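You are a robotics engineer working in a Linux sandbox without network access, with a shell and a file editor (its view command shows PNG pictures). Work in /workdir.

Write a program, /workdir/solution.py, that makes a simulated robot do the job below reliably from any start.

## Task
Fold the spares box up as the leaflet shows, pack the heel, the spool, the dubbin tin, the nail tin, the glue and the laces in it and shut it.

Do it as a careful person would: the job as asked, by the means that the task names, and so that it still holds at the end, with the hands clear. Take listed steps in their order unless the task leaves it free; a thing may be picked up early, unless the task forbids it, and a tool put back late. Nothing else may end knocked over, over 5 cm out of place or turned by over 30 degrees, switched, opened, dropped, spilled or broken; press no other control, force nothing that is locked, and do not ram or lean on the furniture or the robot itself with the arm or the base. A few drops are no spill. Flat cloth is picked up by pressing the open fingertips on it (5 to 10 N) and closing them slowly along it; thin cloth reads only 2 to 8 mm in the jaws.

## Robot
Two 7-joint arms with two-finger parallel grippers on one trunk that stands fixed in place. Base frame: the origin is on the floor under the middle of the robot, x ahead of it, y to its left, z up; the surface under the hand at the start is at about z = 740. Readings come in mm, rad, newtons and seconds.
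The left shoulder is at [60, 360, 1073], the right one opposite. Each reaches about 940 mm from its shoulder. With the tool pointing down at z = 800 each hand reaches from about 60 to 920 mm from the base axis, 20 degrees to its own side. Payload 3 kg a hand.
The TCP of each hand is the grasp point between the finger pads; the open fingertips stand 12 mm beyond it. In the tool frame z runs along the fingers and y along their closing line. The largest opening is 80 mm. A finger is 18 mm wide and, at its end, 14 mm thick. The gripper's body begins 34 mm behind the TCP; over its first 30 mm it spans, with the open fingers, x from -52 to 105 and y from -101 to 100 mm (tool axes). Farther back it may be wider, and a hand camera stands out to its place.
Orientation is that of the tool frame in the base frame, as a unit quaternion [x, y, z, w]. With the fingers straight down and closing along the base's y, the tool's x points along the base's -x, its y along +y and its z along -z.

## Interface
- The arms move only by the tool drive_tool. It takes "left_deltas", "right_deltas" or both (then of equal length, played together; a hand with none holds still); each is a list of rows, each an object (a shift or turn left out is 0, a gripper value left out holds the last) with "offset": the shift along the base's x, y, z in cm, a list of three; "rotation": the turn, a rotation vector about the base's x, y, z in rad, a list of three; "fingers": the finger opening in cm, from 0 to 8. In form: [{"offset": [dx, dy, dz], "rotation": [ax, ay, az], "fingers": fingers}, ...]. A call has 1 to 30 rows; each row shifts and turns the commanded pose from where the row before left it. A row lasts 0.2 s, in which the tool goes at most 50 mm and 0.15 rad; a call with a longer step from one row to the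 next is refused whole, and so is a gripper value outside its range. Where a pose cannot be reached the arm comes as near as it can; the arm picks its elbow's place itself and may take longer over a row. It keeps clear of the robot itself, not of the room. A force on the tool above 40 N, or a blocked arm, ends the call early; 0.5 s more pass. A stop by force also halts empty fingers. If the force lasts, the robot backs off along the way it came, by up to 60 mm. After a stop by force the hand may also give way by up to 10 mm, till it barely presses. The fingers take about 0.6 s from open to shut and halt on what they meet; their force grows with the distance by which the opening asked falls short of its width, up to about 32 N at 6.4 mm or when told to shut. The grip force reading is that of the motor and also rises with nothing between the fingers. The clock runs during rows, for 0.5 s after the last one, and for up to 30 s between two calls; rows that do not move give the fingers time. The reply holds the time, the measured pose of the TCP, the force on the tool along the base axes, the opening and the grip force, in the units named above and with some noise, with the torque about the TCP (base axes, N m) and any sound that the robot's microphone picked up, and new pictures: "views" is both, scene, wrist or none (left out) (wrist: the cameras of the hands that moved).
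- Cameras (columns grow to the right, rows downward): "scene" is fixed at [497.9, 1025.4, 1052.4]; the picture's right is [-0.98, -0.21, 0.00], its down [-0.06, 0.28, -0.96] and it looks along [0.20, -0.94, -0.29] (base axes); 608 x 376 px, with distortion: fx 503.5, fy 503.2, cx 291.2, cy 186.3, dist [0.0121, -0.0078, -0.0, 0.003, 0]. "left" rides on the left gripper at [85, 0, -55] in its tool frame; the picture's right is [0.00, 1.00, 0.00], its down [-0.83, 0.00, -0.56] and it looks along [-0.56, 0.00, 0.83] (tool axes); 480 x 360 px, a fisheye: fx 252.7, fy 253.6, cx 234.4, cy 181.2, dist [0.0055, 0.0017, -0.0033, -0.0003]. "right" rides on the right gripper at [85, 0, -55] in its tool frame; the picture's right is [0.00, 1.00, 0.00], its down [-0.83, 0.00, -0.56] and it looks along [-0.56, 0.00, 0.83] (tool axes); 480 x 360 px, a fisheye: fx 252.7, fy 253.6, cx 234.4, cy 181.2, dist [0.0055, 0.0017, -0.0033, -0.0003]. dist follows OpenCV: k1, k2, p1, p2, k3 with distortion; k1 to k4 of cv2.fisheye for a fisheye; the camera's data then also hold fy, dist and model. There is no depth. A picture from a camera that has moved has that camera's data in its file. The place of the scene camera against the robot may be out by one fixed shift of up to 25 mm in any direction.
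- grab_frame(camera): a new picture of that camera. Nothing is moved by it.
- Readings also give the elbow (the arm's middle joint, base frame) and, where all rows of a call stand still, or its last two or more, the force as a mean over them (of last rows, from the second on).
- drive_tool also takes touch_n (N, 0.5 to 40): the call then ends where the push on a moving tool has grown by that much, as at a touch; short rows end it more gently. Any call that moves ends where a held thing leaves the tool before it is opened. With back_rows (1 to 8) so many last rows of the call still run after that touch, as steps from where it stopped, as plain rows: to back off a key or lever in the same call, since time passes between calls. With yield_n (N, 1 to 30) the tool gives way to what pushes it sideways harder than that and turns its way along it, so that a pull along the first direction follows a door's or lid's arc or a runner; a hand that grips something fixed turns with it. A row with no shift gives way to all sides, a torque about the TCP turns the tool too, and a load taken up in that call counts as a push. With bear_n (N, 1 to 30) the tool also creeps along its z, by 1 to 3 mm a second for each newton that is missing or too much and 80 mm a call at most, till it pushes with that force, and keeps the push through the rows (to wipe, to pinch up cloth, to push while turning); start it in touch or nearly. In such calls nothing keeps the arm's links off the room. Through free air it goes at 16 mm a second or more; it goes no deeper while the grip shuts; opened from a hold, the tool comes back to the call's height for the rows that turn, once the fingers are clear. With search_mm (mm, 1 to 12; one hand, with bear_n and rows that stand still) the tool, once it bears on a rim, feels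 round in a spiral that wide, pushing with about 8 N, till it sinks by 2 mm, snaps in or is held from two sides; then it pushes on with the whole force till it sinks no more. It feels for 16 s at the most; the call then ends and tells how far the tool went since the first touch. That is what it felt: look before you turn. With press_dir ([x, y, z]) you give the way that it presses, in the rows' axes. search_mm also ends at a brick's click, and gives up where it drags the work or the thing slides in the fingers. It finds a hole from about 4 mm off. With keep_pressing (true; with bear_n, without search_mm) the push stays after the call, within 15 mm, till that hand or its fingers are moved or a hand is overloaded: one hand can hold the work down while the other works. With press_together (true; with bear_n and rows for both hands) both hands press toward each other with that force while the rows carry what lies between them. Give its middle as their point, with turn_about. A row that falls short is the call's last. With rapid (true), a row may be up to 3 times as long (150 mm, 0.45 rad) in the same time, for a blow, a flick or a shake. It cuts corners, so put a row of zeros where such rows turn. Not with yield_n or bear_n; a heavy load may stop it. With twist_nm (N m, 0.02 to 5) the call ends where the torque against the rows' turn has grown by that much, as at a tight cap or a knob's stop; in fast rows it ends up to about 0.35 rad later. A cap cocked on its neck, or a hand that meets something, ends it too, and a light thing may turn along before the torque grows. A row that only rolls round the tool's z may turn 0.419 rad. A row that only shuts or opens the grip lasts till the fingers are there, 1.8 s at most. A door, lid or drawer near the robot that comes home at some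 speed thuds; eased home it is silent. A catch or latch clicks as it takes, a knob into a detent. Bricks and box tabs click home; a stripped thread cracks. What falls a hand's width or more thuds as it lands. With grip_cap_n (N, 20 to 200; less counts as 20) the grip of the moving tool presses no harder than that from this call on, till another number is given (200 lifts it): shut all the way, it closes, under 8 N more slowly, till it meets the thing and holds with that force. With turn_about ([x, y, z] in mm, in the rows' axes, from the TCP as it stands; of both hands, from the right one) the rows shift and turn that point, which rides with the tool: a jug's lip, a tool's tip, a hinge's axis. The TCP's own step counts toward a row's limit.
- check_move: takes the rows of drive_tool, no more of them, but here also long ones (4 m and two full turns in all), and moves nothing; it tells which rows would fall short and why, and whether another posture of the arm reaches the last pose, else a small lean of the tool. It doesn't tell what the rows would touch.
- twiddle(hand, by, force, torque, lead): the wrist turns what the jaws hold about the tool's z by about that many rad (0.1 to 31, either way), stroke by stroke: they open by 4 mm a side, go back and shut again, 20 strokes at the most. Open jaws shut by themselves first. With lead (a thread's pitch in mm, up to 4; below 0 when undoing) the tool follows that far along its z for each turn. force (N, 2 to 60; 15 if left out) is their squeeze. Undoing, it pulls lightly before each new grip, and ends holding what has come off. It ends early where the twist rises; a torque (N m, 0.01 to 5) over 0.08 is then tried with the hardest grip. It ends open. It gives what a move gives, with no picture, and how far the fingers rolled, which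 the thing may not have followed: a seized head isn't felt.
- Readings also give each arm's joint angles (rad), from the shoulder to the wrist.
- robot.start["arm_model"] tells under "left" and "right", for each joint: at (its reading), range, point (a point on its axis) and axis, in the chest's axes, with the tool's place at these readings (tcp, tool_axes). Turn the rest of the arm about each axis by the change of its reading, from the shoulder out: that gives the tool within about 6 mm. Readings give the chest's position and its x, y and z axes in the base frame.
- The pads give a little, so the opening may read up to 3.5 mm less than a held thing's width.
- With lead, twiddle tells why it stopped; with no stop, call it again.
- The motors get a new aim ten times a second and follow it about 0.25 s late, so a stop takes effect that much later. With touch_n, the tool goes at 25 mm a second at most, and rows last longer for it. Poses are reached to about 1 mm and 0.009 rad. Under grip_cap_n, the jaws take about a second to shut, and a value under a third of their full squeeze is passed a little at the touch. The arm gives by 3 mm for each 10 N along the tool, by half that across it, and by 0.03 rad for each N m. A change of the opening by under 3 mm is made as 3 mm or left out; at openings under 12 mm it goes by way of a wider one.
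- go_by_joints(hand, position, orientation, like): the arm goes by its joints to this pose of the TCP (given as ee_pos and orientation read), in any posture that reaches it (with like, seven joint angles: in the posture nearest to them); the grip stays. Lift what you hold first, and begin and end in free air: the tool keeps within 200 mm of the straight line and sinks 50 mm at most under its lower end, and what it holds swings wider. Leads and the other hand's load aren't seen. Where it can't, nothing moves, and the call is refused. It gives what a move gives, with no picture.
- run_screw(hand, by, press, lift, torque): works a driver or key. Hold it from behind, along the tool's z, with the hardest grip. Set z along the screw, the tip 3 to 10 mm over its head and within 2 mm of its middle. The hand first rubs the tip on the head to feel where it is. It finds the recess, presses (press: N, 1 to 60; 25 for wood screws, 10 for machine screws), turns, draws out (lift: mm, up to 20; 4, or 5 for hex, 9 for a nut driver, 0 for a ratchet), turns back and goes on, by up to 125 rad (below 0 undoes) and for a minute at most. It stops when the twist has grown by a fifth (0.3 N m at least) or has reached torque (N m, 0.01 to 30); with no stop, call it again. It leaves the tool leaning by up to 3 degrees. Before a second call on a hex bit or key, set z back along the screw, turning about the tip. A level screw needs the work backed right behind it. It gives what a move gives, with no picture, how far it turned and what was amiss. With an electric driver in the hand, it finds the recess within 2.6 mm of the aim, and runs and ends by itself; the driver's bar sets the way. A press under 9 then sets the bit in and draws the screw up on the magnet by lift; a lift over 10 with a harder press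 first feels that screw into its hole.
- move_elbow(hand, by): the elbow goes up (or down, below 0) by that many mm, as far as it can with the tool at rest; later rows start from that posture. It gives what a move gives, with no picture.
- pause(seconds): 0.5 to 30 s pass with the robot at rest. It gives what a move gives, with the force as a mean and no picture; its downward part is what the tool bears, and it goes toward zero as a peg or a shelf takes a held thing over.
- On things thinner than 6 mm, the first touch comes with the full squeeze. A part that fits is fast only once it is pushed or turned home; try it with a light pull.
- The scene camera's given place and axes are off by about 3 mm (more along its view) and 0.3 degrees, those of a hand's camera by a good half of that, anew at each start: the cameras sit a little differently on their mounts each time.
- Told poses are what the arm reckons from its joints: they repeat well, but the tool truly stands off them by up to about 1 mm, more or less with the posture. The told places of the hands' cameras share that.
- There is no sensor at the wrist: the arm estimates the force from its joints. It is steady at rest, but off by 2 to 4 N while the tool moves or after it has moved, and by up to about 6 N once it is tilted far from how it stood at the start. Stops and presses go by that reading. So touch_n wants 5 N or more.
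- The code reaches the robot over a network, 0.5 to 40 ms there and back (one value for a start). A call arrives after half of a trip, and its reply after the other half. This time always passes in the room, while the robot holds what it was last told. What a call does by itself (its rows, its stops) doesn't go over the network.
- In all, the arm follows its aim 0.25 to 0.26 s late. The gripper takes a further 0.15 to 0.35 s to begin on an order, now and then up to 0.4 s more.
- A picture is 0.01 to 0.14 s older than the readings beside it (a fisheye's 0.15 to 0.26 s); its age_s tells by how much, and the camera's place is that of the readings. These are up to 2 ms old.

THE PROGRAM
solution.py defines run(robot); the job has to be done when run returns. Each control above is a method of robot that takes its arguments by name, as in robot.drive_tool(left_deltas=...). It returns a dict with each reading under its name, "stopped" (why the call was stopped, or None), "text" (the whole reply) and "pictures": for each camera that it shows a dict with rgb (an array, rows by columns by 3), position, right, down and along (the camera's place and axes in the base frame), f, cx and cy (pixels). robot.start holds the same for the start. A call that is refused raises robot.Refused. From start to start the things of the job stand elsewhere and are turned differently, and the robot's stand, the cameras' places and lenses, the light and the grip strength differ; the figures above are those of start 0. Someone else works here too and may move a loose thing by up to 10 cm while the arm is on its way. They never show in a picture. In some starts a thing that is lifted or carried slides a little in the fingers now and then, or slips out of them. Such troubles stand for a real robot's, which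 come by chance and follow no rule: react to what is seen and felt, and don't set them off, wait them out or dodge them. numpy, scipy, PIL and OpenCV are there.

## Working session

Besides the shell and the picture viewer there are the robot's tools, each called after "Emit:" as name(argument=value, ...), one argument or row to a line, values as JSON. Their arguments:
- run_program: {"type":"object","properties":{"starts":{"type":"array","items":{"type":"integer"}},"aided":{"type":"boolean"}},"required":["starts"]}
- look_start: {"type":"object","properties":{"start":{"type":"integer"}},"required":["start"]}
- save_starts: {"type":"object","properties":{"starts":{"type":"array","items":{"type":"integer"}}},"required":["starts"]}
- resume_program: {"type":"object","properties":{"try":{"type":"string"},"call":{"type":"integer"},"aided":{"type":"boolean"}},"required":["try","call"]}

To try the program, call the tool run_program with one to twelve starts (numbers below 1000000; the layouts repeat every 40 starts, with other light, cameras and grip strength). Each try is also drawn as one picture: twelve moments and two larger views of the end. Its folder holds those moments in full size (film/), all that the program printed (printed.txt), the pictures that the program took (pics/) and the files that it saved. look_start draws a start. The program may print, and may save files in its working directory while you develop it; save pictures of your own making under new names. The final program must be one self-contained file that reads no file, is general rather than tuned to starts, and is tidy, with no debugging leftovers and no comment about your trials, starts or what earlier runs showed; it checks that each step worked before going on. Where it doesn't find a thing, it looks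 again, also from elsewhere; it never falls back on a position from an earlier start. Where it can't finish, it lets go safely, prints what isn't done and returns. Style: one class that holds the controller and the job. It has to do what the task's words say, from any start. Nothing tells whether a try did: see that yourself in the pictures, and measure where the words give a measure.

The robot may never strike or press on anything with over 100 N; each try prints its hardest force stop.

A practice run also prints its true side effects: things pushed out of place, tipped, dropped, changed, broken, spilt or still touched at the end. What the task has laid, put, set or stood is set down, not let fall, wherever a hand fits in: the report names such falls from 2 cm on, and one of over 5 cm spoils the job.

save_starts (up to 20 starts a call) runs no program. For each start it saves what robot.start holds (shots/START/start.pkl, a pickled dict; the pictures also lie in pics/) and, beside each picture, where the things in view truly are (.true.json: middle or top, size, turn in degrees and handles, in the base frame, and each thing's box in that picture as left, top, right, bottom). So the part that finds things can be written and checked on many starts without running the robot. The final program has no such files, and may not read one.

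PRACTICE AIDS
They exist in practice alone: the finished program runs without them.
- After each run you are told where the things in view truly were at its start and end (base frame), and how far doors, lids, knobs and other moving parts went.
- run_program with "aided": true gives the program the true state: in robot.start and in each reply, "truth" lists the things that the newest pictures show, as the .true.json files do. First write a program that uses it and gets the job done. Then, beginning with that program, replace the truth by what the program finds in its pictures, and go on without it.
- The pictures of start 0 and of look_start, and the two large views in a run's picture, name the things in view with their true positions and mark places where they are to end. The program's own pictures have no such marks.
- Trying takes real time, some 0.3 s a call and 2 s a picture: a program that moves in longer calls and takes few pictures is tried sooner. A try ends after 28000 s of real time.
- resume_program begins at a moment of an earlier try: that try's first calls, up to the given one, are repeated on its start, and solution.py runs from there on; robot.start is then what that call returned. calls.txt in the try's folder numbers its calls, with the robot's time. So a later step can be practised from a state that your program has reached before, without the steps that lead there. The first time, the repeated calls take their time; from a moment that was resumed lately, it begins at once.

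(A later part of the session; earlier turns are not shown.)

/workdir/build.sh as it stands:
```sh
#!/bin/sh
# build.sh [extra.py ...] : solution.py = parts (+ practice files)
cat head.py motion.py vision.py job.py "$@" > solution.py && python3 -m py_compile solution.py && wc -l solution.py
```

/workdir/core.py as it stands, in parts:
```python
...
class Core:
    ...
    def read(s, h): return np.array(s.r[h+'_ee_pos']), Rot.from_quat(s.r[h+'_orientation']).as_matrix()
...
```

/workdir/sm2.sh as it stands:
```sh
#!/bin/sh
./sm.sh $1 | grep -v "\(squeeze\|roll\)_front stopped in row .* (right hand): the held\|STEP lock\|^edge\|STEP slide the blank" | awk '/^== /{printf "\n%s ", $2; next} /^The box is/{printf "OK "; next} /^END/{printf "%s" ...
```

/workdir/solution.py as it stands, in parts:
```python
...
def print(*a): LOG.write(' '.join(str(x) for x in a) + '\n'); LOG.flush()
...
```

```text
truly, at the end (base frame, mm): spares box middle [529.0, 2.0, 741.0], turned 0.0 degrees; spares box wall top middle [529.0, -81.0, 795.0], turned to 85.1 degrees (shut 90.0, open 0.0); spares box front wall middle [529.0, -85.0, 768.0], turned to 89.5 degrees (shut 90.0, open 0.0); spares box inner wall middle [529.0, -77.0, 769.0], turned to 94.1 degrees (shut 90.0, open 0.0); spares box lid middle [529.0, 9.0, 792.0], turned to 94.2 degrees (shut 90.0, open 0.0); spares box left lid wing middle [424.0, 7.0, 771.0], turned to 94.8 degrees (shut 90.0, open 0.0); spares box left side middle [418.0, 2.0, 768.0], turned to 89.6 degrees (shut 90.0, open 0.0); spares box right side middle [641.0, 2.0, 768.0], turned to 89.6 degrees (shut 90.0, open 0.0); spares box back wall middle [530.0, 90.0, 768.0], turned to 87.8 degrees (shut 90.0, open 0.0); suede eraser middle [512.0,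 -482.0, 757.0], turned -90.0 degrees; cream jar middle [422.0, -497.0, 763.0], turned -90.0 degrees; leaflet middle [911.0, 263.0, 873.0], turned -93.0 degrees
truly, parts that move: spares box right side turns from 90 (shut) to 0 (open) degrees: -0 at the start, -0.1 to 92 on the way, 89.6 at the end; spares box right back ear turns from 90 (shut) to 0 (open) degrees: -0 at the start, -0 to 166.9 on the way, 89.8 at the end; spares box back wall turns from 90 (shut) to 0 (open) degrees: -0.1 at the start, -0.3 to 90.6 on the way, 87.8 at the end; spares box right front ear turns from 90 (shut) to 0 (open) degrees: 0 at the start, 0 to 168.2 on the way, 89.6 at the end; spares box right lid wing turns from 90 (shut) to 0 (open) degrees: 0 at the start, -0.3 to 164.9 on the way, 95.3 at the end; spares box front wall turns from 90 (shut) to 0 (open) degrees: 0 at the start, 0 to 90.5 on the way, 89.5 at the end; spares box lid turns from 90 (shut) to 0 (open) degrees: 0.1 at the start, -1.5 to 94.2 on the way, 94.2 at the end; spares box left back ear turns from 90 (shut) to 0 (open) degrees: -0 at the start, -0 to 164.6 on the way, 89.8 at the end

start 215: the program ran to its end; ended at 856 s after 438 calls; force stops 0; side effects: none; picture: runs/083_start215/film.png
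truly, at the start (base frame, mm): spares box middle [613.0, 236.0, 741.0], turned 6.0 degrees; heel middle [831.0, -115.0, 748.0], turned -118.0 degrees; spares box inside top [612.0, 238.0, 743.0], turned 6.0 degrees; spool middle [719.0, -156.0, 751.0], turned -78.0 degrees; dubbin tin middle [546.0, -138.0, 748.0], turned -80.0 degrees; nail tin middle [730.0, -275.0, 748.0], turned -108.0 degrees; glue middle [577.0, -44.0, 749.0], turned 144.0 degrees; laces middle [622.0, -121.0, 749.0], turned 18.0 degrees; spares box front wall middle [624.0, 124.0, 741.0], turned to -0.0 degrees (shut 90.0, open 0.0); spares box right side middle [750.0, 250.0, 741.0], turned to 0.0 degrees (shut 90.0, open 0.0); spares box back wall middle [601.0, 349.0, 741.0], turned to -0.0 degrees (shut 90.0, open 0.0); spares box wall top middle [627.0, 94.0, 741.0], turned to -0.0 degrees (shut 90.0, open 0.0); spares box right front ear middle [761.0, 138.0, 741.0], turned to -0.0 degrees (shut 90.0, open 0.0); spares box left side middle [475.0, 222.0, 741.0], turned to 0.0 degrees (shut 90.0, open 0.0); spares box inner wall middle [630.0, 65.0, 741.0], turned to -0.0 degrees (shut 90.0, open 0.0); spares box right back ear middle [738.0, 362.0, 741.0], turned to 0.0 degrees (shut 90.0, open 0.0)
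truly, at the end (base frame, mm): spares box middle [581.0, 4.0, 741.0], turned 0.0 degrees; spares box wall top middle [582.0, -79.0, 795.0], turned to 84.9 degrees (shut 90.0, open 0.0); spares box front wall middle [582.0, -82.0, 768.0], turned to 89.5 degrees (shut 90.0, open 0.0); spares box inner wall middle [582.0, -75.0, 769.0], turned to 94.3 degrees (shut 90.0, open 0.0); spares box lid middle [581.0, 11.0, 792.0], turned to 94.2 degrees (shut 90.0, open 0.0); spares box left lid wing middle [476.0, 8.0, 771.0], turned to 93.3 degrees (shut 90.0, open 0.0); spares box left side middle [470.0, 4.0, 768.0], turned to 89.6 degrees (shut 90.0, open 0.0); spares box right side middle [693.0, 5.0, 768.0], turned to 89.6 degrees (shut 90.0, open 0.0); spares box back wall middle [581.0, 92.0, 768.0], turned to 87.7 degrees (shut 90.0, open 0.0); suede eraser middle [612.0, -532.0, 757.0], turned -90.0 degrees; cream jar middle [522.0, -547.0, 763.0], turned -90.0 degrees
truly, parts that move: spares box front wall turns from 90 (shut) to 0 (open) degrees: -0 at the start, -0 to 90.5 on the way, 89.5 at the end; spares box right side turns from 90 (shut) to 0 (open) degrees: 0 at the start, 0 to 92 on the way, 89.6 at the end; spares box back wall turns from 90 (shut) to 0 (open) degrees: -0 at the start, -0.9 to 90.6 on the way, 87.7 at the end; spares box wall top turns from 90 (shut) to 0 (open) degrees: -0 at the start, -0 to 98.4 on the way, 84.9 at the end; spares box right front ear turns from 90 (shut) to 0 (open) degrees: -0 at the start, -0 to 164.4 on the way, 89.6 at the end; spares box left side turns from 90 (shut) to 0 (open) degrees: 0 at the start, -1.7 to 91.2 on the way, 89.6 at the end; spares box inner wall turns from 90 (shut) to 0 (open) degrees: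 -0 at the start, -0 to 112.4 on the way, 94.3 at the end; spares box right back ear turns from 90 (shut) to 0 (open) degrees: 0 at the start, 0 to 165.9 on the way, 89.7 at the end

start 216: the program ran to its end; ended at 826 s after 404 calls; force stops 0; side effects: none; picture: runs/083_start216/film.png
truly, at the start (base frame, mm): spares box middle [568.0, 99.0, 741.0], turned 14.0 degrees; heel middle [862.0, -229.0, 748.0], turned -12.0 degrees; spares box inside top [568.0, 101.0, 743.0], turned 14.0 degrees; spool middle [446.0, -125.0, 751.0], turned 169.0 degrees; dubbin tin middle [715.0, -196.0, 748.0], turned -156.0 degrees; nail tin middle [674.0, -278.0, 748.0], turned 126.0 degrees; glue middle [783.0, -49.0, 749.0], turned -106.0 degrees; laces middle [523.0, -190.0, 749.0], turned -72.0 degrees; spares box right back ear middle [674.0, 242.0, 741.0], turned to 0.0 degrees (shut 90.0, open 0.0); spares box back wall middle [540.0, 209.0, 741.0], turned to -0.0 degrees (shut 90.0, open 0.0); spares box left front ear middle [462.0, -44.0, 741.0], turned to -0.0 degrees (shut 90.0, open 0.0); spares box right side middle [702.0, 133.0, 741.0], turned to 0.0 degrees (shut 90.0, open 0.0); spares box right lid wing middle [637.0, 349.0, 741.0], turned to 0.0 degrees (shut 90.0, open 0.0); spares box lid middle [514.0, 314.0, 741.0], turned to 0.0 degrees (shut 90.0, open 0.0); spares box inner wall middle [611.0, -68.0, 741.0], turned to -0.0 degrees (shut 90.0, open 0.0); cream jar middle [472.0, -597.0, 763.0], turned -90.0 degrees
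truly, at the end (base frame, mm): spares box middle [563.0, 1.0, 741.0], turned 0.0 degrees; spares box wall top middle [563.0, -83.0, 795.0], turned to 86.1 degrees (shut 90.0, open 0.0); spares box front wall middle [563.0, -86.0, 768.0], turned to 89.5 degrees (shut 90.0, open 0.0); spares box inner wall middle [563.0, -79.0, 769.0], turned to 93.1 degrees (shut 90.0, open 0.0); spares box lid middle [563.0, 8.0, 792.0], turned to 94.2 degrees (shut 90.0, open 0.0); spares box left side middle [452.0, 1.0, 768.0], turned to 89.6 degrees (shut 90.0, open 0.0); spares box right side middle [675.0, 1.0, 768.0], turned to 89.6 degrees (shut 90.0, open 0.0); spares box back wall middle [563.0, 88.0, 768.0], turned to 87.8 degrees (shut 90.0, open 0.0); leaflet middle [927.0, 195.0, 873.0], turned -88.0 degrees; suede eraser middle [562.0, -582.0, 757.0], turned -90.0 degrees
truly, parts that move: spares box right back ear turns from 90 (shut) to 0 (open) degrees: 0 at the start, 0 to 166.6 on the way, 89.7 at the end; spares box back wall turns from 90 (shut) to 0 (open) degrees: -0 at the start, -0.5 to 90.6 on the way, 87.8 at the end; spares box left front ear turns from 90 (shut) to 0 (open) degrees: -0 at the start, -0 to 165 on the way, 89.6 at the end; spares box right side turns from 90 (shut) to 0 (open) degrees: 0 at the start, -0.2 to 92 on the way, 89.6 at the end; spares box right lid wing turns from 90 (shut) to 0 (open) degrees: 0 at the start, -0.3 to 165.2 on the way, 95.6 at the end; spares box lid turns from 90 (shut) to 0 (open) degrees: 0 at the start, -1.4 to 94.2 on the way, 94.2 at the end; spares box inner wall turns from 90 (shut) to 0 (open) degrees: -0 at the start, -0 to 111 on the way, 93.1 at the end; spares box left back ear turns from 90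 (shut) to 0 (open) degrees: 0 at the start, 0 to 165.3 on the way, 89.7 at the end

start 217: the program ran to its end; ended at 877 s after 436 calls; force stops 0; side effects: none; picture: runs/083_start217/film.png
truly, at the start (base frame, mm): spares box middle [630.0, 200.0, 741.0], turned -3.0 degrees; heel middle [695.0, -118.0, 748.0], turned 10.0 degrees; spares box inside top [630.0, 201.0, 743.0], turned -3.0 degrees; spool middle [705.0, -187.0, 751.0], turned 15.0 degrees; dubbin tin middle [558.0, -51.0, 748.0], turned -46.0 degrees; nail tin middle [813.0, 12.0, 748.0], turned 22.0 degrees; glue middle [899.0, -162.0, 749.0], turned 156.0 degrees; laces middle [597.0, -151.0, 749.0], turned -117.0 degrees; spares box left side middle [492.0, 208.0, 741.0], turned to 0.0 degrees (shut 90.0, open 0.0); spares box left back ear middle [499.0, 320.0, 741.0], turned to 0.0 degrees (shut 90.0, open 0.0); spares box back wall middle [637.0, 313.0, 741.0], turned to -0.0 degrees (shut 90.0, open 0.0); spares box left front ear middle [485.0, 96.0, 741.0], turned to -0.0 degrees (shut 90.0, open 0.0); spares box left lid wing middle [516.0, 432.0, 741.0], turned to 0.0 degrees (shut 90.0, open 0.0); spares box front wall middle [623.0, 87.0, 741.0], turned to -0.0 degrees (shut 90.0, open 0.0); suede eraser middle [662.0, -532.0, 757.0], turned -90.0 degrees; cream jar middle [572.0, -547.0, 763.0], turned -90.0 degrees
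truly, at the end (base frame, mm): spares box middle [631.0, 2.0, 741.0], turned 0.0 degrees; spares box wall top middle [631.0, -82.0, 795.0], turned to 85.2 degrees (shut 90.0, open 0.0); spares box front wall middle [631.0, -85.0, 768.0], turned to 89.5 degrees (shut 90.0, open 0.0); spares box inner wall middle [631.0, -78.0, 769.0], turned to 94.0 degrees (shut 90.0, open 0.0); spares box lid middle [631.0, 9.0, 792.0], turned to 94.2 degrees (shut 90.0, open 0.0); spares box left lid wing middle [525.0, 6.0, 771.0], turned to 93.9 degrees (shut 90.0, open 0.0); spares box left side middle [519.0, 2.0, 768.0], turned to 89.6 degrees (shut 90.0, open 0.0); spares box right side middle [743.0, 1.0, 768.0], turned to 89.6 degrees (shut 90.0, open 0.0); spares box back wall middle [631.0, 89.0, 768.0], turned to 87.8 degrees (shut 90.0, open 0.0); suede eraser middle [662.0, -532.0, 757.0], turned -90.0 degrees; cream jar middle [572.0, -547.0, 763.0], turned -90.0 degrees
truly, parts that move: spares box left side turns from 90 (shut) to 0 (open) degrees: 0 at the start, -1.4 to 91.5 on the way, 89.6 at the end; spares box left back ear turns from 90 (shut) to 0 (open) degrees: 0 at the start, 0 to 164.2 on the way, 89.8 at the end; spares box back wall turns from 90 (shut) to 0 (open) degrees: -0 at the start, -0.6 to 90.6 on the way, 87.8 at the end; spares box left front ear turns from 90 (shut) to 0 (open) degrees: -0 at the start, -0.1 to 163.8 on the way, 89.6 at the end; spares box left lid wing turns from 90 (shut) to 0 (open) degrees: 0 at the start, 0 to 163.9 on the way, 93.9 at the end; spares box front wall turns from 90 (shut) to 0 (open) degrees: -0 at the start, -0 to 90.5 on the way, 89.5 at the end; spares box lid turns from 90 (shut) to 0 (open) degrees: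 0 at the start, -1.5 to 94.2 on the way, 94.2 at the end; spares box wall top turns from 90 (shut) to 0 (open) degrees: -0 at the start, -0 to 97.4 on the way, 85.2 at the end

start 218: the program ran to its end; ended at 870 s after 445 calls; force stops 0; side effects: none; picture: runs/083_start218/film.png
truly, at the start (base frame, mm): spares box middle [613.0, 248.0, 742.0], turned 20.0 degrees; heel middle [822.0, -247.0, 748.0], turned 124.0 degrees; spares box inside top [612.0, 249.0, 743.0], turned 20.0 degrees; spool middle [780.0, 35.0, 751.0], turned -6.0 degrees; dubbin tin middle [697.0, -95.0, 748.0], turned -98.0 degrees; nail tin middle [614.0, -202.0, 748.0], turned 49.0 degrees; glue middle [522.0, -22.0, 749.0], turned 53.0 degrees; laces middle [611.0, -105.0, 749.0], turned 62.0 degrees; spares box left back ear middle [445.0, 306.0, 742.0], turned to -0.0 degrees (shut 90.0, open 0.0); spares box left side middle [483.0, 200.0, 742.0], turned to -0.0 degrees (shut 90.0, open 0.0); spares box back wall middle [574.0, 354.0, 742.0], turned to -0.1 degrees (shut 90.0, open 0.0); spares box left lid wing middle [416.0, 415.0, 742.0], turned to 0.0 degrees (shut 90.0, open 0.0); spares box left front ear middle [522.0, 94.0, 742.0], turned to -0.0 degrees (shut 90.0, open 0.0); spares box lid middle [537.0, 455.0, 742.0], turned to 0.1 degrees (shut 90.0, open 0.0); spares box front wall middle [652.0, 141.0, 742.0], turned to 0.0 degrees (shut 90.0, open 0.0); spares box wall top middle [663.0, 113.0, 742.0], turned to -0.0 degrees (shut 90.0, open 0.0)
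truly, at the end (base frame, mm): spares box middle [582.0, 2.0, 741.0], turned 0.0 degrees; spares box wall top middle [582.0, -82.0, 795.0], turned to 86.4 degrees (shut 90.0, open 0.0); spares box front wall middle [582.0, -85.0, 768.0], turned to 89.5 degrees (shut 90.0, open 0.0); spares box inner wall middle [582.0, -78.0, 769.0], turned to 92.8 degrees (shut 90.0, open 0.0); spares box lid middle [583.0, 9.0, 792.0], turned to 94.2 degrees (shut 90.0, open 0.0); spares box left lid wing middle [477.0, 6.0, 771.0], turned to 93.2 degrees (shut 90.0, open 0.0); spares box right side middle [694.0, 2.0, 768.0], turned to 89.6 degrees (shut 90.0, open 0.0); spares box left side middle [471.0, 2.0, 768.0], turned to 89.6 degrees (shut 90.0, open 0.0); spares box back wall middle [583.0, 90.0, 768.0], turned to 87.8 degrees (shut 90.0, open 0.0); suede eraser middle [612.0, -532.0, 757.0], turned -90.0 degrees; cream jar middle [522.0, -547.0, 763.0], turned -90.0 degrees; leaflet middle [967.0, 236.0, 873.0], turned -93.0 degrees
truly, parts that move: spares box left back ear turns from 90 (shut) to 0 (open) degrees: -0 at the start, -0 to 165.3 on the way, 89.7 at the end; spares box left side turns from 90 (shut) to 0 (open) degrees: -0 at the start, -0.3 to 92 on the way, 89.6 at the end; spares box back wall turns from 90 (shut) to 0 (open) degrees: -0.1 at the start, -0.6 to 90.6 on the way, 87.8 at the end; spares box left lid wing turns from 90 (shut) to 0 (open) degrees: 0 at the start, 0 to 163 on the way, 93.2 at the end; spares box left front ear turns from 90 (shut) to 0 (open) degrees: -0 at the start, -0 to 166 on the way, 89.6 at the end; spares box lid turns from 90 (shut) to 0 (open) degrees: 0.1 at the start, -1.5 to 94.2 on the way, 94.2 at the end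; spares box front wall turns from 90 (shut) to 0 (open) degrees: 0 at the start, 0 to 90.5 on the way, 89.5 at the end; spares box wall top turns from 90 (shut) to 0 (open) degrees: -0 at the start, -0 to 98.6 on the way, 86.4 at the end

start 219: the program ran to its end; ended at 820 s after 406 calls; force stops 0; side effects: none; picture: runs/083_start219/film.png
truly, at the start (base frame, mm): spares box middle [543.0, 214.0, 741.0], turned 27.0 degrees; heel middle [710.0, -126.0, 748.0], turned 18.0 degrees; spares box inside top [543.0, 215.0, 743.0], turned 27.0 degrees; spool middle [746.0, -213.0, 751.0], turned 24.0 degrees; dubbin tin middle [587.0, -53.0, 748.0], turned -105.0 degrees; nail tin middle [412.0, -131.0, 748.0], turned 113.0 degrees; glue middle [845.0, -114.0, 749.0], turned -99.0 degrees; laces middle [526.0, -195.0, 749.0], turned 128.0 degrees; spares box front wall middle [595.0, 113.0, 741.0], turned to -0.0 degrees (shut 90.0, open 0.0); spares box wall top middle [608.0, 86.0, 741.0], turned to -0.0 degrees (shut 90.0, open 0.0); spares box inner wall middle [621.0, 60.0, 741.0], turned to -0.0 degrees (shut 90.0, open 0.0); spares box right front ear middle [717.0, 176.0, 741.0], turned to -0.0 degrees (shut 90.0, open 0.0); spares box right side middle [667.0, 276.0, 741.0], turned to 0.0 degrees (shut 90.0, open 0.0); spares box left front ear middle [471.0, 51.0, 741.0], turned to -0.0 degrees (shut 90.0, open 0.0); spares box left side middle [420.0, 151.0, 741.0], turned to 0.0 degrees (shut 90.0, open 0.0); spares box back wall middle [492.0, 315.0, 741.0], turned to -0.0 degrees (shut 90.0, open 0.0)
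truly, at the end (base frame, mm): spares box wall top middle [521.0, -83.0, 795.0], turned to 85.1 degrees (shut 90.0, open 0.0); spares box front wall middle [521.0, -86.0, 768.0], turned to 89.5 degrees (shut 90.0, open 0.0); spares box inner wall middle [521.0, -79.0, 769.0], turned to 94.1 degrees (shut 90.0, open 0.0); spares box lid middle [521.0, 8.0, 792.0], turned to 94.2 degrees (shut 90.0, open 0.0); spares box left side middle [409.0, 1.0, 768.0], turned to 89.6 degrees (shut 90.0, open 0.0); spares box right side middle [633.0, 1.0, 768.0], turned to 89.6 degrees (shut 90.0, open 0.0); spares box back wall middle [521.0, 88.0, 768.0], turned to 87.8 degrees (shut 90.0, open 0.0); suede eraser middle [512.0, -532.0, 757.0], turned -90.0 degrees; cream jar middle [422.0, -547.0, 763.0], turned -90.0 degrees; leaflet middle [902.0, 197.0, 873.0], turned -82.0 degrees
truly, parts that move: spares box front wall turns from 90 (shut) to 0 (open) degrees: -0 at the start, -0 to 90.5 on the way, 89.5 at the end; spares box wall top turns from 90 (shut) to 0 (open) degrees: -0 at the start, -0 to 98.3 on the way, 85.1 at the end; spares box inner wall turns from 90 (shut) to 0 (open) degrees: -0 at the start, -0 to 112.1 on the way, 94.1 at the end; spares box right front ear turns from 90 (shut) to 0 (open) degrees: -0 at the start, -0 to 165.9 on the way, 89.6 at the end; spares box right side turns from 90 (shut) to 0 (open) degrees: 0 at the start, -0.2 to 92 on the way, 89.6 at the end; spares box left front ear turns from 90 (shut) to 0 (open) degrees: -0 at the start, -0 to 164.7 on the way, 89.6 at the end; spares box left side turns from 90 (shut) to 0 (open) degrees: 0 at the start, -0.1 to 91.1 on the way, 89.6 at the end; spares box back wall turns from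 90 (shut) to 0 (open) degrees: -0 at the start, -0.4 to 90.6 on the way, 87.8 at the end
```

```bash
cd /workdir; mkdir -p old83 && cp head.py motion.py vision.py job.py old83/; ./sm2.sh 083 | cut -c1-170
```

```text
runs/083_start208 
   6 8s box 595 319 35.3  n490 m0.14 
     6 spot heel 0.08 1.00 0.09 1.00 [ 608.  -109.9]   
     6 spot spool 0.03 0.61 0.03 0.03 [603.8 -17. ]   
     6 spot dubbin tin 0.37 1.00 0.32 1.00 NONE   
     6 spot nail tin 0.08 1.00 0.06 0.10 [ 776.9 -183.9]   
     6 spot glue 0.21 0.07 1.00 0.11 [456.   67.4]   
     6 spot laces 0.12 0.04 0.05 0.04 [573.2  60.1]   
     8 spot dubbin tin 0.14 [522.9 -43.1]   
     10 spot dubbin tin 0.06 [522.9 -42.6]   
     12 spot heel 0.06 [ 606.7 -110. ]   
     23 spot heel 0.08 [ 641.3 -195.3]   
     25 spot dubbin tin 0.07 [522.3 -42.7]   
     36 spot dubbin tin 0.07 [ 485.4 -199.7]   
     38 spot spool 0.02 [607.5 -14.6]   
     49 spot spool 0.02 [ 700.3 -206.9]   
     51 spot laces 0.04 [573.7  60. ]   
     63 spot laces 0.04 [ 454.3 -159.9]   
     65 spot glue 0.04 [454.7  67.6]   
     76 spot glue 0.07 [ 690.8 -143.1]   
   79 126s box 595 320 35.4  n253 m0.21 
   93 153s box 560 110 0.1  n231 m0.22 
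   106 178s box 560 110 0.2  n233 m0.20 NFE=15 NBE=15
   STEP lift the far ears 106
   120 204s box 562 111 1.2  n236 m0.25 NFE=15 NBE=15 FFE=9 FBE=11
   STEP fold the front ears 120
   138 240s box 563 113 1.5  n244 m0.27 NFE=90 NBE=15 FFE=86 FBE=10
   438 869s box 548 -1 -0.1  n347 m0.51 FW=90 WT=88 IW=91 BW=88 L=93 Fl=86 NW=96 NS=89 NFE=90 NBE=93 FW=98 FS=89 FFE=90 FBE=93OK 869s
runs/083_start209 
   6 8s box 539 170 -8.6  n510 m0.18 
     6 spot heel 0.07 0.09 0.06 0.10 [ 798.1 -123.4]   
     6 spot spool 0.02 0.05 0.02 0.03 [ 638.1 -143.7]   
     6 spot dubbin tin 0.08 1.00 0.08 1.00 [ 412.2 -186.4]   
     6 spot nail tin 0.06 1.00 0.07 0.09 [ 716.3 -286.9]   
     6 spot glue 0.10 0.05 0.07 0.11 [528.6 -89.6]   
     6 spot laces 0.06 0.05 0.05 0.06 [732.8 -70.1]   
     8 spot glue 0.06 [528.4 -91.3]   
     19 spot glue 0.06 [ 529.7 -314.8]   
     21 spot laces 0.04 [732.6 -71.6]   
     32 spot laces 0.07 [ 799.9 -309.2]   
   35 56s box 539 170 -8.7  n228 m0.22 
   50 80s box 559 110 -0.2  n230 m0.21 
   63 106s box 560 109 -0.0  n231 m0.19 NFE=14 NBE=14
   STEP lift the far ears 63
   78 134s box 558 121 1.6  n217 m0.20 NFE=14 NBE=14 FFE=16 FBE=10
   STEP fold the front ears 78
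   96 170s box 558 121 1.5  n246 m0.22 NFE=85 NBE=14 FFE=87 FBE=10
   STEP fold the back ears 96
   116 218s box 560 121 1.7  n250 m0.27 NFE=85 NBE=96 FFE=86 FBE=96
   STEP raise the far side 116
   131 254s box 560 122 1.8  n231 m0.26 NFE=85 NBE=96 FS=50 FFE=86 FBE=95
   STEP raise the near side 131
   147 291s box 562 121 2.5  n229 m0.26 NS=50 NFE=84 NBE=96 FS=50 FFE=86 FBE=95
   STEP raise the front wall 147
   170 343s box 557 119 -3.1  n207 m0.20 FW=47 WT=6 NS=48 NFE=84 NBE=96 FS=51 FFE=86 FBE=95
   390 779s box 557 -3 0.0  n366 m0.46 FW=90 WT=88 IW=91 BW=90 L=98 Fl=82 NW=97 NS=89 NFE=90 NBE=93 FW=97 FS=89 FFE=90 FBE=93OK 779s
runs/083_start210 
   6 8s box 665 182 -11.6  n467 m0.16 
     6 spot heel 0.10 0.06 0.12 0.27 [860.3 -89.2]   
     6 spot spool 0.03 0.69 0.05 0.04 [ 669.9 -173.3]   
     6 spot dubbin tin 0.37 0.09 0.07 0.07 [479.2  57.5]   
     6 spot nail tin 0.28 0.06 0.08 0.05 [504.6 -51.5]   
     6 spot glue 0.09 0.10 0.10 0.08 [ 589.4 -133. ]   
     6 spot laces 0.26 0.10 0.20 0.10 [691.3   9.2]   
     8 spot glue 0.06 [ 589.3 -131.6]   
     19 spot glue 0.03 [ 641.1 -212.9]   
     21 spot nail tin 0.06 [504.9 -51.9]   
     32 spot nail tin 0.06 [ 488.  -207.3]   
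     34 spot laces 0.07 [690.3  11.2]   
     45 spot laces 0.03 [ 735.4 -209.4]   
     47 spot dubbin tin 0.05 [485.2  56.4]   
     58 spot dubbin tin 0.06 [ 819.4 -200.7]   
   61 96s box 665 182 -11.5  n234 m0.33 
   75 123s box 599 108 -0.3  n230 m0.20 
   88 148s box 599 107 -0.3  n233 m0.20 NFE=14 NBE=15
   102 171s box 560 109 -0.2  n233 m0.18 NFE=16 NBE=14
   117 199s box 559 110 -0.5  n234 m0.25 NFE=15 NBE=14 FFE=14 FBE=15
   STEP fold the front ears 117
   136 238s box 559 111 -0.5  n248 m0.26 NFE=86 NBE=14 FFE=88 FBE=15
   STEP fold the back ears 136
   154 283s box 560 110 -0.3  n258 m0.22 NFE=86 NBE=95 FFE=87 FBE=95
   STEP raise the far side 154
   435 856s box 582 2 0.3  n338 m0.53 FW=90 WT=88 IW=91 BW=88 L=93 Fl=86 NW=95 NS=89 NFE=90 NBE=93 FW=96 FS=89 FFE=90 FBE=93OK 856s
runs/083_start211 
   6 8s box 550 211 6.3  n492 m0.16 
     6 spot heel 0.08 0.07 0.07 0.11 [810.1 -87.2]   
     6 spot spool 0.04 0.04 0.04 0.03 [621.1 -47. ]   
     6 spot dubbin tin 0.10 0.07 1.00 0.08 [456.4  25.4]   
     6 spot nail tin 0.08 1.00 0.05 0.07 [ 710.9 -227.2]   
     6 spot glue 0.07 1.00 0.06 0.09 [ 575.  -164.8]   
     6 spot laces 0.08 1.00 0.09 1.00 [ 479.8 -184.7]   
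     8 spot glue 0.07 [ 576.2 -163.6]   
     19 spot glue 0.06 [ 577.4 -261.3]   
     21 spot spool 0.03 [621.4 -47.5]   
     32 spot spool 0.04 [ 654.9 -256.4]   
     34 spot dubbin tin 0.03 [458.8  24.8]   
     46 spot dubbin tin 0.07 [ 441.  -257.9]   
   49 81s box 550 211 6.3  n227 m0.16 
   63 106s box 559 111 -0.0  n230 m0.16 
   77 133s box 560 111 -0.2  n239 m0.17 NFE=21 NBE=21
   STEP lift the far ears 77
   92 162s box 561 111 -0.2  n240 m0.15 NFE=21 NBE=21 FFE=14 FBE=15
   STEP fold the front ears 92
   110 199s box 562 112 -0.1  n247 m0.18 NFE=90 NBE=21 FFE=87 FBE=15
   STEP fold the back ears 110
   130 246s box 563 112 -0.2  n251 m0.16 NFE=88 NBE=93 FFE=85 FBE=95
   STEP raise the far side 130
   145 282s box 562 112 0.1  n232 m0.18 NFE=84 NBE=94 FS=50 FFE=85 FBE=95
   STEP raise the near side 145
   160 318s box 565 112 0.9  n230 m0.20 NS=48 NFE=84 NBE=94 FS=50 FFE=85 FBE=95
   444 890s box 557 1 0.4  n345 m0.27 FW=90 WT=88 IW=91 BW=90 L=93 Fl=86 NW=96 NS=89 NFE=90 NBE=93 FW=97 FS=89 FFE=90 FBE=93OK 890s
runs/083_start212 
   6 8s box 694 210 8.1  n467 m0.12 
     6 spot heel 0.09 0.05 0.16 0.07 [843.5 -67.6]   
     6 spot spool 0.05 1.00 0.04 0.05 [ 732.8 -198.2]   
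     6 spot dubbin tin 0.11 0.03 0.11 0.09 [619.6 -72.6]   
     6 spot nail tin 0.09 0.05 0.09 0.08 [742.3 -82.9]   
     6 spot glue 0.11 0.09 0.07 0.07 [ 553.2 -105.3]   
     6 spot laces 0.04 1.00 0.05 0.09 [ 886.3 -215.4]   
     8 spot glue 0.04 [ 551.8 -103.6]   
     19 spot glue 0.08 [ 552.1 -313.3]   
     21 spot nail tin 0.06 [741.1 -83.3]   
     32 spot nail tin 0.04 [ 741.4 -299.9]   
     34 spot dubbin tin 0.07 [619.1 -73.3]   
     45 spot dubbin tin 0.07 [ 641.2 -300.5]   
     47 spot heel 0.06 [841.  -68.5]   
     58 spot heel 0.06 [ 836.6 -295.5]   
   61 96s box 694 210 8.1  n226 m0.13 
   75 123s box 650 44 -0.0  n230 m0.17 
   89 150s box 651 43 -0.1  n232 m0.17 NFE=13 NBE=14
   104 176s box 560 110 -0.2  n232 m0.23 NFE=15 NBE=13
   119 204s box 559 110 -0.3  n235 m0.21 NFE=15 NBE=12 FFE=15 FBE=15
   STEP fold the front ears 119
   137 241s box 560 111 -0.5  n238 m0.21 NFE=88 NBE=12 FFE=87 FBE=15
   STEP fold the back ears 137
   155 284s box 561 111 -0.5  n244 m0.26 NFE=89 NBE=92 FFE=86 FBE=94
   STEP raise the far side 155
   440 876s box 634 0 -0.1  n313 m0.25 FW=90 WT=88 IW=91 BW=89 L=93 Fl=86 NW=98 NS=89 NFE=90 NBE=93 FW=96 FS=89 FFE=90 FBE=93OK 876s
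runs/083_start213 
   6 8s box 621 129 -12.5  n531 m0.14 
     6 spot heel 0.09 0.07 0.15 0.08 [ 797.9 -101.5]   
     6 spot spool 0.04 0.03 0.09 0.05 [ 818.9 -188.6]   
     6 spot dubbin tin 0.07 1.00 0.08 0.12 [ 731.5 -269.5]   
     6 spot nail tin 0.11 0.05 0.09 0.07 [ 523.1 -143. ]   
     6 spot glue 0.07 0.04 0.09 0.09 [ 685.4 -141.5]   
     6 spot laces 0.05 1.00 0.03 1.00 [ 555.3 -284.6]   
     8 spot nail tin 0.07 [ 523.1 -143.9]   
     19 spot nail tin 0.06 [ 506.5 -356.2]   
   22 32s box 621 129 -12.5  n236 m0.16 
   35 56s box 558 109 -0.2  n231 m0.18 
   48 81s box 557 110 -0.1  n233 m0.18 NFE=14 NBE=15
   STEP lift the far ears 48
   63 109s box 557 111 -0.2  n235 m0.19 NFE=14 NBE=15 FFE=15 FBE=14
   STEP fold the front ears 63
   82 147s box 559 112 -0.2  n243 m0.20 NFE=86 NBE=15 FFE=86 FBE=14
   STEP fold the back ears 82
   100 193s box 560 112 -0.3  n248 m0.26 NFE=86 NBE=96 FFE=85 FBE=95
   STEP raise the far side 100
   114 227s box 560 113 -0.0  n234 m0.22 NFE=87 NBE=94 FS=50 FFE=85 FBE=96
   STEP raise the near side 114
   129 262s box 563 113 0.8  n234 m0.21 NS=48 NFE=87 NBE=95 FS=50 FFE=85 FBE=96
   STEP raise the front wall 129
   152 316s box 555 118 -3.0  n253 m0.26 FW=45 WT=11 NS=47 NFE=87 NBE=95 FS=50 FFE=85 FBE=96
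     MISS call 172 right 4 every row is in reach
   370 764s box 561 2 0.3  n341 m0.38 FW=90 WT=88 IW=91 BW=90 L=93 Fl=86 NW=96 NS=89 NFE=90 NBE=93 FW=96 FS=89 FFE=90 FBE=93OK 764s
runs/083_start214 
   6 8s box 535 219 17.8  n509 m0.12 
     6 spot heel 0.09 0.06 0.06 0.06 [721.8  -2.5]   
     6 spot spool 0.04 0.07 0.03 0.03 [619.1 -22.4]   
     6 spot dubbin tin 0.13 1.00 0.10 0.09 [ 504.2 -100.6]   
     6 spot nail tin 0.07 1.00 0.06 0.06 [ 741.  -171.3]   
     6 spot glue 0.10 1.00 0.04 1.00 [ 468.1 -200.8]   
     6 spot laces 0.07 0.04 0.11 0.08 [411.1 -51.5]   
     8 spot glue 0.04 [ 466.5 -200. ]   
     19 spot glue 0.05 [ 468.2 -261.5]   
     21 spot dubbin tin 0.07 [ 504.8 -100.4]   
     32 spot dubbin tin 0.07 [ 554.3 -256.3]   
     34 spot laces 0.05 [411.3 -51.2]   
     45 spot laces 0.05 [ 394.5 -248.1]   
     47 spot spool 0.02 [619.5 -23.3]   
     58 spot spool 0.02 [ 627.  -259.4]   
     60 spot heel 0.07 [720.   -4.3]   
     71 spot heel 0.05 [ 718.6 -252.3]   
   74 118s box 535 219 17.9  n235 m0.12 
   88 144s box 533 190 13.0  n199 m0.18 
   102 169s box 525 111 0.0  n230 m0.23 
   115 194s box 525 114 -0.4  n231 m0.17 
   128 219s box 525 115 -0.5  n232 m0.18 NFE=13 NBE=13
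   STEP lift the far ears 128
   142 246s box 525 115 -0.6  n232 m0.18 NFE=14 NBE=13 FFE=14 FBE=15
   STEP fold the front ears 142
   160 285s box 526 116 -0.8  n249 m0.16 NFE=87 NBE=13 FFE=86 FBE=15
   445 886s box 528 2 -0.1  n364 m0.41 FW=90 WT=88 IW=91 BW=89 L=99 Fl=81 NW=96 NS=89 NFE=90 NBE=93 FW=96 FS=89 FFE=90 FBE=93OK 886s
runs/083_start215 
   6 8s box 613 237 5.7  n505 m0.16 
     6 spot heel 0.07 0.15 0.07 0.11 [ 829.2 -114.4]   
     6 spot spool 0.03 0.52 0.04 0.05 [ 717.8 -156.3]   
     6 spot dubbin tin 0.08 1.00 0.08 1.00 [ 548.2 -136.8]   
     6 spot nail tin 0.07 1.00 0.05 1.00 [ 730.8 -274.1]   
     6 spot glue 0.09 0.04 0.05 0.09 [576.3 -43.9]   
     6 spot laces 0.05 1.00 0.06 0.06 [ 621.6 -120. ]   
     8 spot dubbin tin 0.07 [ 545.3 -137.8]   
     19 spot dubbin tin 0.08 [ 542.6 -303.8]   
     21 spot laces 0.04 [ 620.8 -121.4]   
     32 spot laces 0.06 [ 624.9 -309.2]   
     34 spot glue 0.04 [575.6 -43.8]   
     45 spot glue 0.04 [ 798.2 -309.3]   
   48 74s box 612 237 5.6  n229 m0.23 
   61 97s box 598 111 0.0  n231 m0.23 
   74 122s box 598 112 0.2  n231 m0.19 NFE=15 NBE=14
   89 147s box 560 111 0.7  n233 m0.20 NFE=15 NBE=14
   104 175s box 555 103 -1.8  n235 m0.18 NFE=16 NBE=14 FFE=11 FBE=21
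   STEP fold the front ears 104
   122 214s box 558 105 -1.3  n246 m0.20 NFE=87 NBE=14 FFE=85 FBE=21
   STEP fold the back ears 122
   142 263s box 558 106 -1.4  n258 m0.31 NFE=84 NBE=93 FFE=85 FBE=94
   STEP raise the far side 142
   157 298s box 558 106 -1.0  n238 m0.22 NFE=84 NBE=93 FS=50 FFE=85 FBE=95
   STEP raise the near side 157
   438 856s box 581 4 0.1  n338 m0.33 FW=90 WT=88 IW=91 BW=89 L=93 Fl=86 NW=94 NS=89 NFE=90 NBE=93 FW=97 FS=89 FFE=90 FBE=93OK 856s
runs/083_start216 
   6 8s box 568 98 14.2  n536 m0.15 
     6 spot heel 0.08 1.00 0.08 0.10 [ 861.4 -231.5]   
     6 spot spool 0.03 0.03 0.03 0.03 [ 444.8 -126.1]   
     6 spot dubbin tin 0.08 0.07 0.08 0.07 [ 714.5 -196.5]   
     6 spot nail tin 0.06 1.00 0.07 0.07 [ 675.2 -278.5]   
     6 spot glue 0.10 0.06 1.00 1.00 [782.2 -49.7]   
     6 spot laces 0.07 0.04 0.04 0.06 [ 522.7 -190.7]   
     8 spot laces 0.04 [ 521.7 -190.9]   
     19 spot laces 0.04 [ 517.3 -362.8]   
     21 spot spool 0.03 [ 444.1 -125.8]   
     32 spot spool 0.04 [ 430.  -365.5]   
     34 spot glue 0.05 [782.3 -51.6]   
     45 spot glue 0.02 [ 783.8 -367.8]   
   49 82s box 568 99 14.3  n235 m0.18 
   62 105s box 558 109 0.1  n231 m0.19 
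   75 130s box 559 108 0.2  n233 m0.15 NFE=15 NBE=16
   STEP lift the far ears 75
   89 157s box 559 107 0.0  n235 m0.14 NFE=15 NBE=16 FFE=14 FBE=16
   STEP fold the front ears 89
   107 193s box 560 109 -0.6  n243 m0.20 NFE=86 NBE=16 FFE=86 FBE=16
   STEP fold the back ears 107
   125 238s box 561 109 -0.7  n251 m0.22 NFE=86 NBE=94 FFE=86 FBE=96
   STEP raise the far side 125
   139 272s box 561 111 -0.3  n226 m0.22 NFE=90 NBE=96 FS=49 FFE=86 FBE=96
   STEP raise the near side 139
   154 310s box 564 110 0.6  n235 m0.18 NS=48 NFE=90 NBE=96 FS=50 FFE=86 FBE=97
   404 826s box 562 -1 -0.0  n349 m0.51 FW=90 WT=88 IW=91 BW=88 L=93 Fl=86 NW=97 NS=89 NFE=90 NBE=93 FW=97 FS=89 FFE=90 FBE=93OK 826s
runs/083_start217 
   6 8s box 629 200 -3.5  n508 m0.15 
     6 spot heel 0.09 0.13 0.07 0.07 [ 692.9 -118.9]   
     6 spot spool 0.03 0.33 0.04 0.03 [ 703.5 -187. ]   
     6 spot dubbin tin 0.11 0.09 0.09 0.07 [557.6 -50.8]   
     6 spot nail tin 1.00 0.06 0.09 0.15 [812.8  11.9]   
     6 spot glue 0.12 1.00 0.10 0.07 [ 898. -162.]   
     6 spot laces 0.06 1.00 0.06 0.07 [ 594.6 -151.9]   
     8 spot laces 0.05 [ 595.6 -149.3]   
     19 spot laces 0.02 [ 575.1 -312.8]   
     21 spot heel 0.05 [ 692.7 -117.1]   
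     32 spot heel 0.05 [ 683.5 -298.7]   
     34 spot dubbin tin 0.07 [557.4 -51.4]   
     45 spot dubbin tin 0.08 [ 763.4 -299.8]   
     47 spot nail tin 0.07 [812.5  10.6]   
     58 spot nail tin 0.05 [ 835.8 -302.1]   
   62 103s box 629 200 -3.5  n232 m0.16 
   75 128s box 648 48 -0.0  n230 m0.13 
   88 153s box 652 43 1.9  n232 m0.17 NFE=10 NBE=20
   104 180s box 560 111 -0.0  n234 m0.17 NFE=13 NBE=19
   118 207s box 559 110 -0.3  n236 m0.13 NFE=13 NBE=20 FFE=14 FBE=18
   STEP fold the front ears 118
   136 244s box 560 112 -0.9  n248 m0.20 NFE=85 NBE=19 FFE=86 FBE=19
   STEP fold the back ears 136
   154 288s box 562 113 -0.8  n257 m0.25 NFE=84 NBE=93 FFE=85 FBE=95
   STEP raise the far side 154
   436 877s box 632 3 -0.4  n333 m0.27 FW=90 WT=88 IW=91 BW=90 L=98 Fl=81 NW=96 NS=89 NFE=90 NBE=93 FW=97 FS=89 FFE=90 FBE=93OK 877s
runs/083_start218 
   6 8s box 613 248 20.3  n484 m0.17 
     6 spot heel 0.06 1.00 0.08 0.15 [ 822.  -247.1]   
     6 spot spool 0.53 0.03 0.04 0.04 [780.9  35.2]   
     6 spot dubbin tin 0.12 1.00 0.08 0.10 [695.4 -93.4]   
     6 spot nail tin 0.07 1.00 0.03 1.00 [ 611.7 -200.5]   
     6 spot glue 0.16 0.04 0.09 0.08 [523.5 -22.5]   
     6 spot laces 0.08 1.00 0.08 0.07 [ 610.8 -107.7]   
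     8 spot nail tin 0.06 [ 614.8 -202.1]   
     withdraw 11 RuntimeError('the nail tin was not between the fingers')
   17 26s box 613 248 20.3  n239 m0.21 
     19 spot nail tin 0.05 [ 551.8 -239.9]   
     21 spot nail tin 0.06 [ 552.1 -240.5]   
     32 spot nail tin 0.04 [ 552.3 -302.8]   
     34 spot laces 0.05 [ 611.9 -105.5]   
     45 spot laces 0.05 [ 641.  -308.2]   
     47 spot dubbin tin 0.06 [698.6 -94.8]   
     58 spot dubbin tin 0.07 [ 729.2 -300.3]   
     60 spot glue 0.05 [523.6 -21.9]   
     71 spot glue 0.06 [ 500.8 -261.2]   
     73 spot spool 0.04 [780.8  35.3]   
     84 spot spool 0.02 [ 804.9 -305.4]   
   87 135s box 613 248 20.3  n236 m0.23 
   101 159s box 600 112 -0.6  n227 m0.19 
   115 186s box 600 111 -0.6  n234 m0.15 NFE=15 NBE=14
   129 208s box 560 111 -0.2  n234 m0.18 NFE=17 NBE=14
   445 870s box 583 2 -0.1  n337 m0.31 FW=90 WT=88 IW=91 BW=89 L=93 Fl=86 NW=95 NS=89 NFE=90 NBE=93 FW=97 FS=89 FFE=90 FBE=93OK 870s
runs/083_start219 
   6 8s box 543 213 26.8  n511 m0.17 
     6 spot heel 0.06 0.13 0.06 0.09 [ 708.2 -125.4]   
     6 spot spool 0.03 0.39 0.04 0.03 [ 745.1 -214.3]   
     6 spot dubbin tin 0.10 0.04 0.07 0.09 [587.1 -55. ]   
     6 spot nail tin 0.08 1.00 0.17 1.00 [ 410.6 -129.8]   
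     6 spot glue 0.07 1.00 0.08 0.10 [ 844.4 -115. ]   
     6 spot laces 0.05 1.00 0.04 1.00 [ 523.7 -193.6]   
     8 spot laces 0.05 [ 525.7 -195.1]   
     19 spot laces 0.04 [ 525.4 -313.5]   
     21 spot nail tin 0.06 [ 412.  -131.3]   
     32 spot nail tin 0.05 [ 411.3 -303.7]   
     35 spot dubbin tin 0.06 [588.9 -54.5]   
     46 spot dubbin tin 0.06 [ 612.9 -299.1]   
   49 76s box 543 213 26.9  n245 m0.17 
   63 101s box 526 109 -0.1  n229 m0.24 
   76 126s box 526 109 0.1  n233 m0.26 NFE=15 NBE=14
   STEP lift the far ears 76
   91 154s box 527 106 -0.3  n235 m0.22 NFE=15 NBE=14 FFE=13 FBE=15
   STEP fold the front ears 91
   109 193s box 528 107 -0.3  n247 m0.33 NFE=88 NBE=14 FFE=86 FBE=15
   STEP fold the back ears 109
   127 238s box 530 106 -0.2  n261 m0.23 NFE=87 NBE=94 FFE=86 FBE=96
   STEP raise the far side 127
   141 273s box 530 106 -0.2  n245 m0.22 NFE=86 NBE=94 FS=50 FFE=86 FBE=96
   STEP raise the near side 141
   156 308s box 532 105 0.8  n237 m0.18 NS=47 NFE=86 NBE=94 FS=50 FFE=85 FBE=96
   406 820s box 520 -0 -0.0  n345 m0.53 FW=90 WT=88 IW=91 BW=89 L=93 Fl=86 NW=94 NS=89 NFE=90 NBE=93 FW=97 FS=89 FFE=90 FBE=93OK 820s
   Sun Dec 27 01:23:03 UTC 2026
```

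View /workdir/runs/083_start210/film.png

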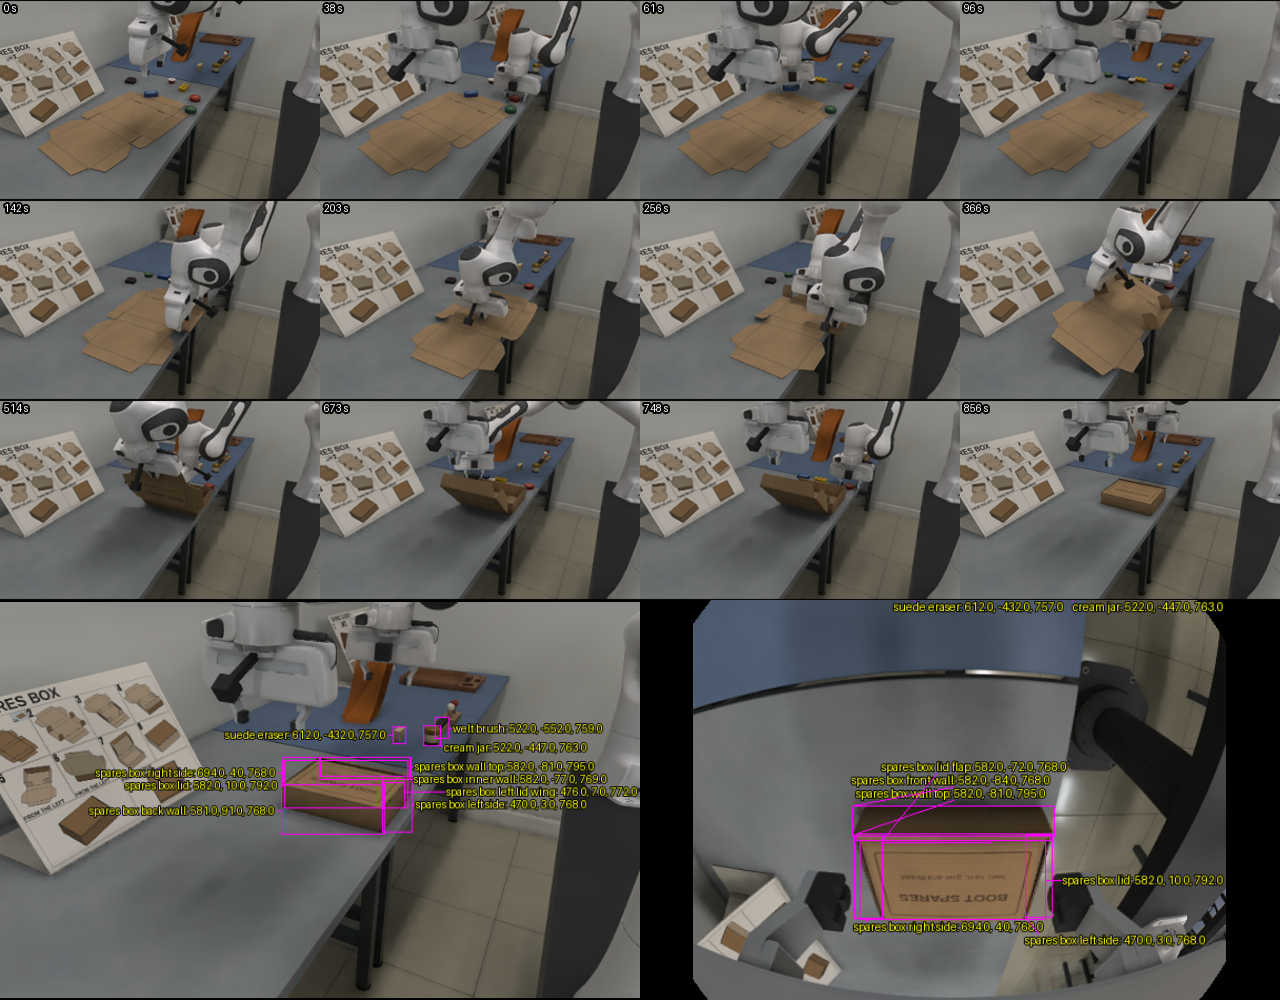

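```bash
cd /workdir && cat > tr.sh <<'E'
#!/bin/sh
for d in runs/$1_*; do echo "${d#runs/} $(grep -c '^STEP shut' $d/log.txt) $(tail -2 $d/log.txt | tr '\n' ' ')"; grep "withdraw\|While\|REJECT\|Stopped\|Trace\|STOP" $d/log.txt | grep -v "_front stopped in row .* the held" | cut -c1-130; done
E
chmod +x tr.sh; ./tr.sh 083; ./build.sh; python3 -m pyflakes solution.py 2>/dev/null; python3 - <<'E'
import ast,re,collections
src=open('/workdir/solution.py').read(); t=ast.parse(src)
names=[]
for n in ast.walk(t):
    if isinstance(n,(ast.FunctionDef,)): names.append(n.name)
for n in t.body:
    if isinstance(n,ast.Assign):
        for x in ast.walk(n.targets[0]):
            if isinstance(x,ast.Name): names.append(x.id)
print('unused',[n for n in set(names) if len(re.findall(r'\b%s\b'%n,src))<2])
print('longest',sorted((len(l),i+1) for i,l in enumerate(src.split('\n')))[-14:])
print([l.strip() for l in src.split('\n') if '#' in l])
print([n.name for n in t.body if isinstance(n,ast.ClassDef)], len([n for n in t.body if isinstance(n,ast.FunctionDef)]))
E
```

```text
083_start208 1 The box is folded, packed and shut. END 869s cpu 12s 
083_start209 1 The box is folded, packed and shut. END 779s cpu 10s 
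083_start210 1 The box is folded, packed and shut. END 856s cpu 12s 
083_start211 1 The box is folded, packed and shut. END 890s cpu 12s 
  STOP call 319 park stopped in row 8 (right hand): the held thing left the tool; the commanded pose is now the measured one
  withdraw 319 RuntimeError('the heel slipped out')
  STOP call 359 pick stopped in row 2 (right hand): the held thing left the tool; the commanded pose is now the measured one
  withdraw 359 RuntimeError('the dubbin tin slipped out')
083_start212 1 The box is folded, packed and shut. END 876s cpu 12s 
083_start213 1 The box is folded, packed and shut. END 764s cpu 10s 
083_start214 1 The box is folded, packed and shut. END 886s cpu 12s 
083_start215 1 The box is folded, packed and shut. END 856s cpu 12s 
  STOP call 377 pack stopped in row 9 (right hand): the held thing left the tool; the commanded pose is now the measured one
  withdraw 377 RuntimeError('the glue slipped out')
083_start216 1 The box is folded, packed and shut. END 826s cpu 12s 
083_start217 1 The box is folded, packed and shut. END 877s cpu 12s 
083_start218 1 The box is folded, packed and shut. END 870s cpu 12s 
  withdraw 11 RuntimeError('the nail tin was not between the fingers')
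083_start219 1 The box is folded, packed and shut. END 820s cpu 12s 
1357 solution.py
unused ['__init__']
longest [(140, 360), (140, 744), (140, 896), (141, 1159), (143, 839), (147, 902), (147, 1340), (148, 440), (148, 1329), (151, 1096), (154, 1283), (156, 1132), (158, 1265), (170, 1228)]
['# For each spare, in the order of packing: its outline, the heights between which its colour shows, and its place in the box.', '# Moving', '# Seeing', '# Of a spare on edge, all but the top may be in shadow.', '# From further ahead the camera looks down more steeply: behind the front wall, and at how a spare stands.', '# Handling the spares', '# Folding', '# A lid that has been down before is pushed by its hinge, or it folds first and its wings jam on the back ears.', '# The job']
['BoxPacker'] 37
```

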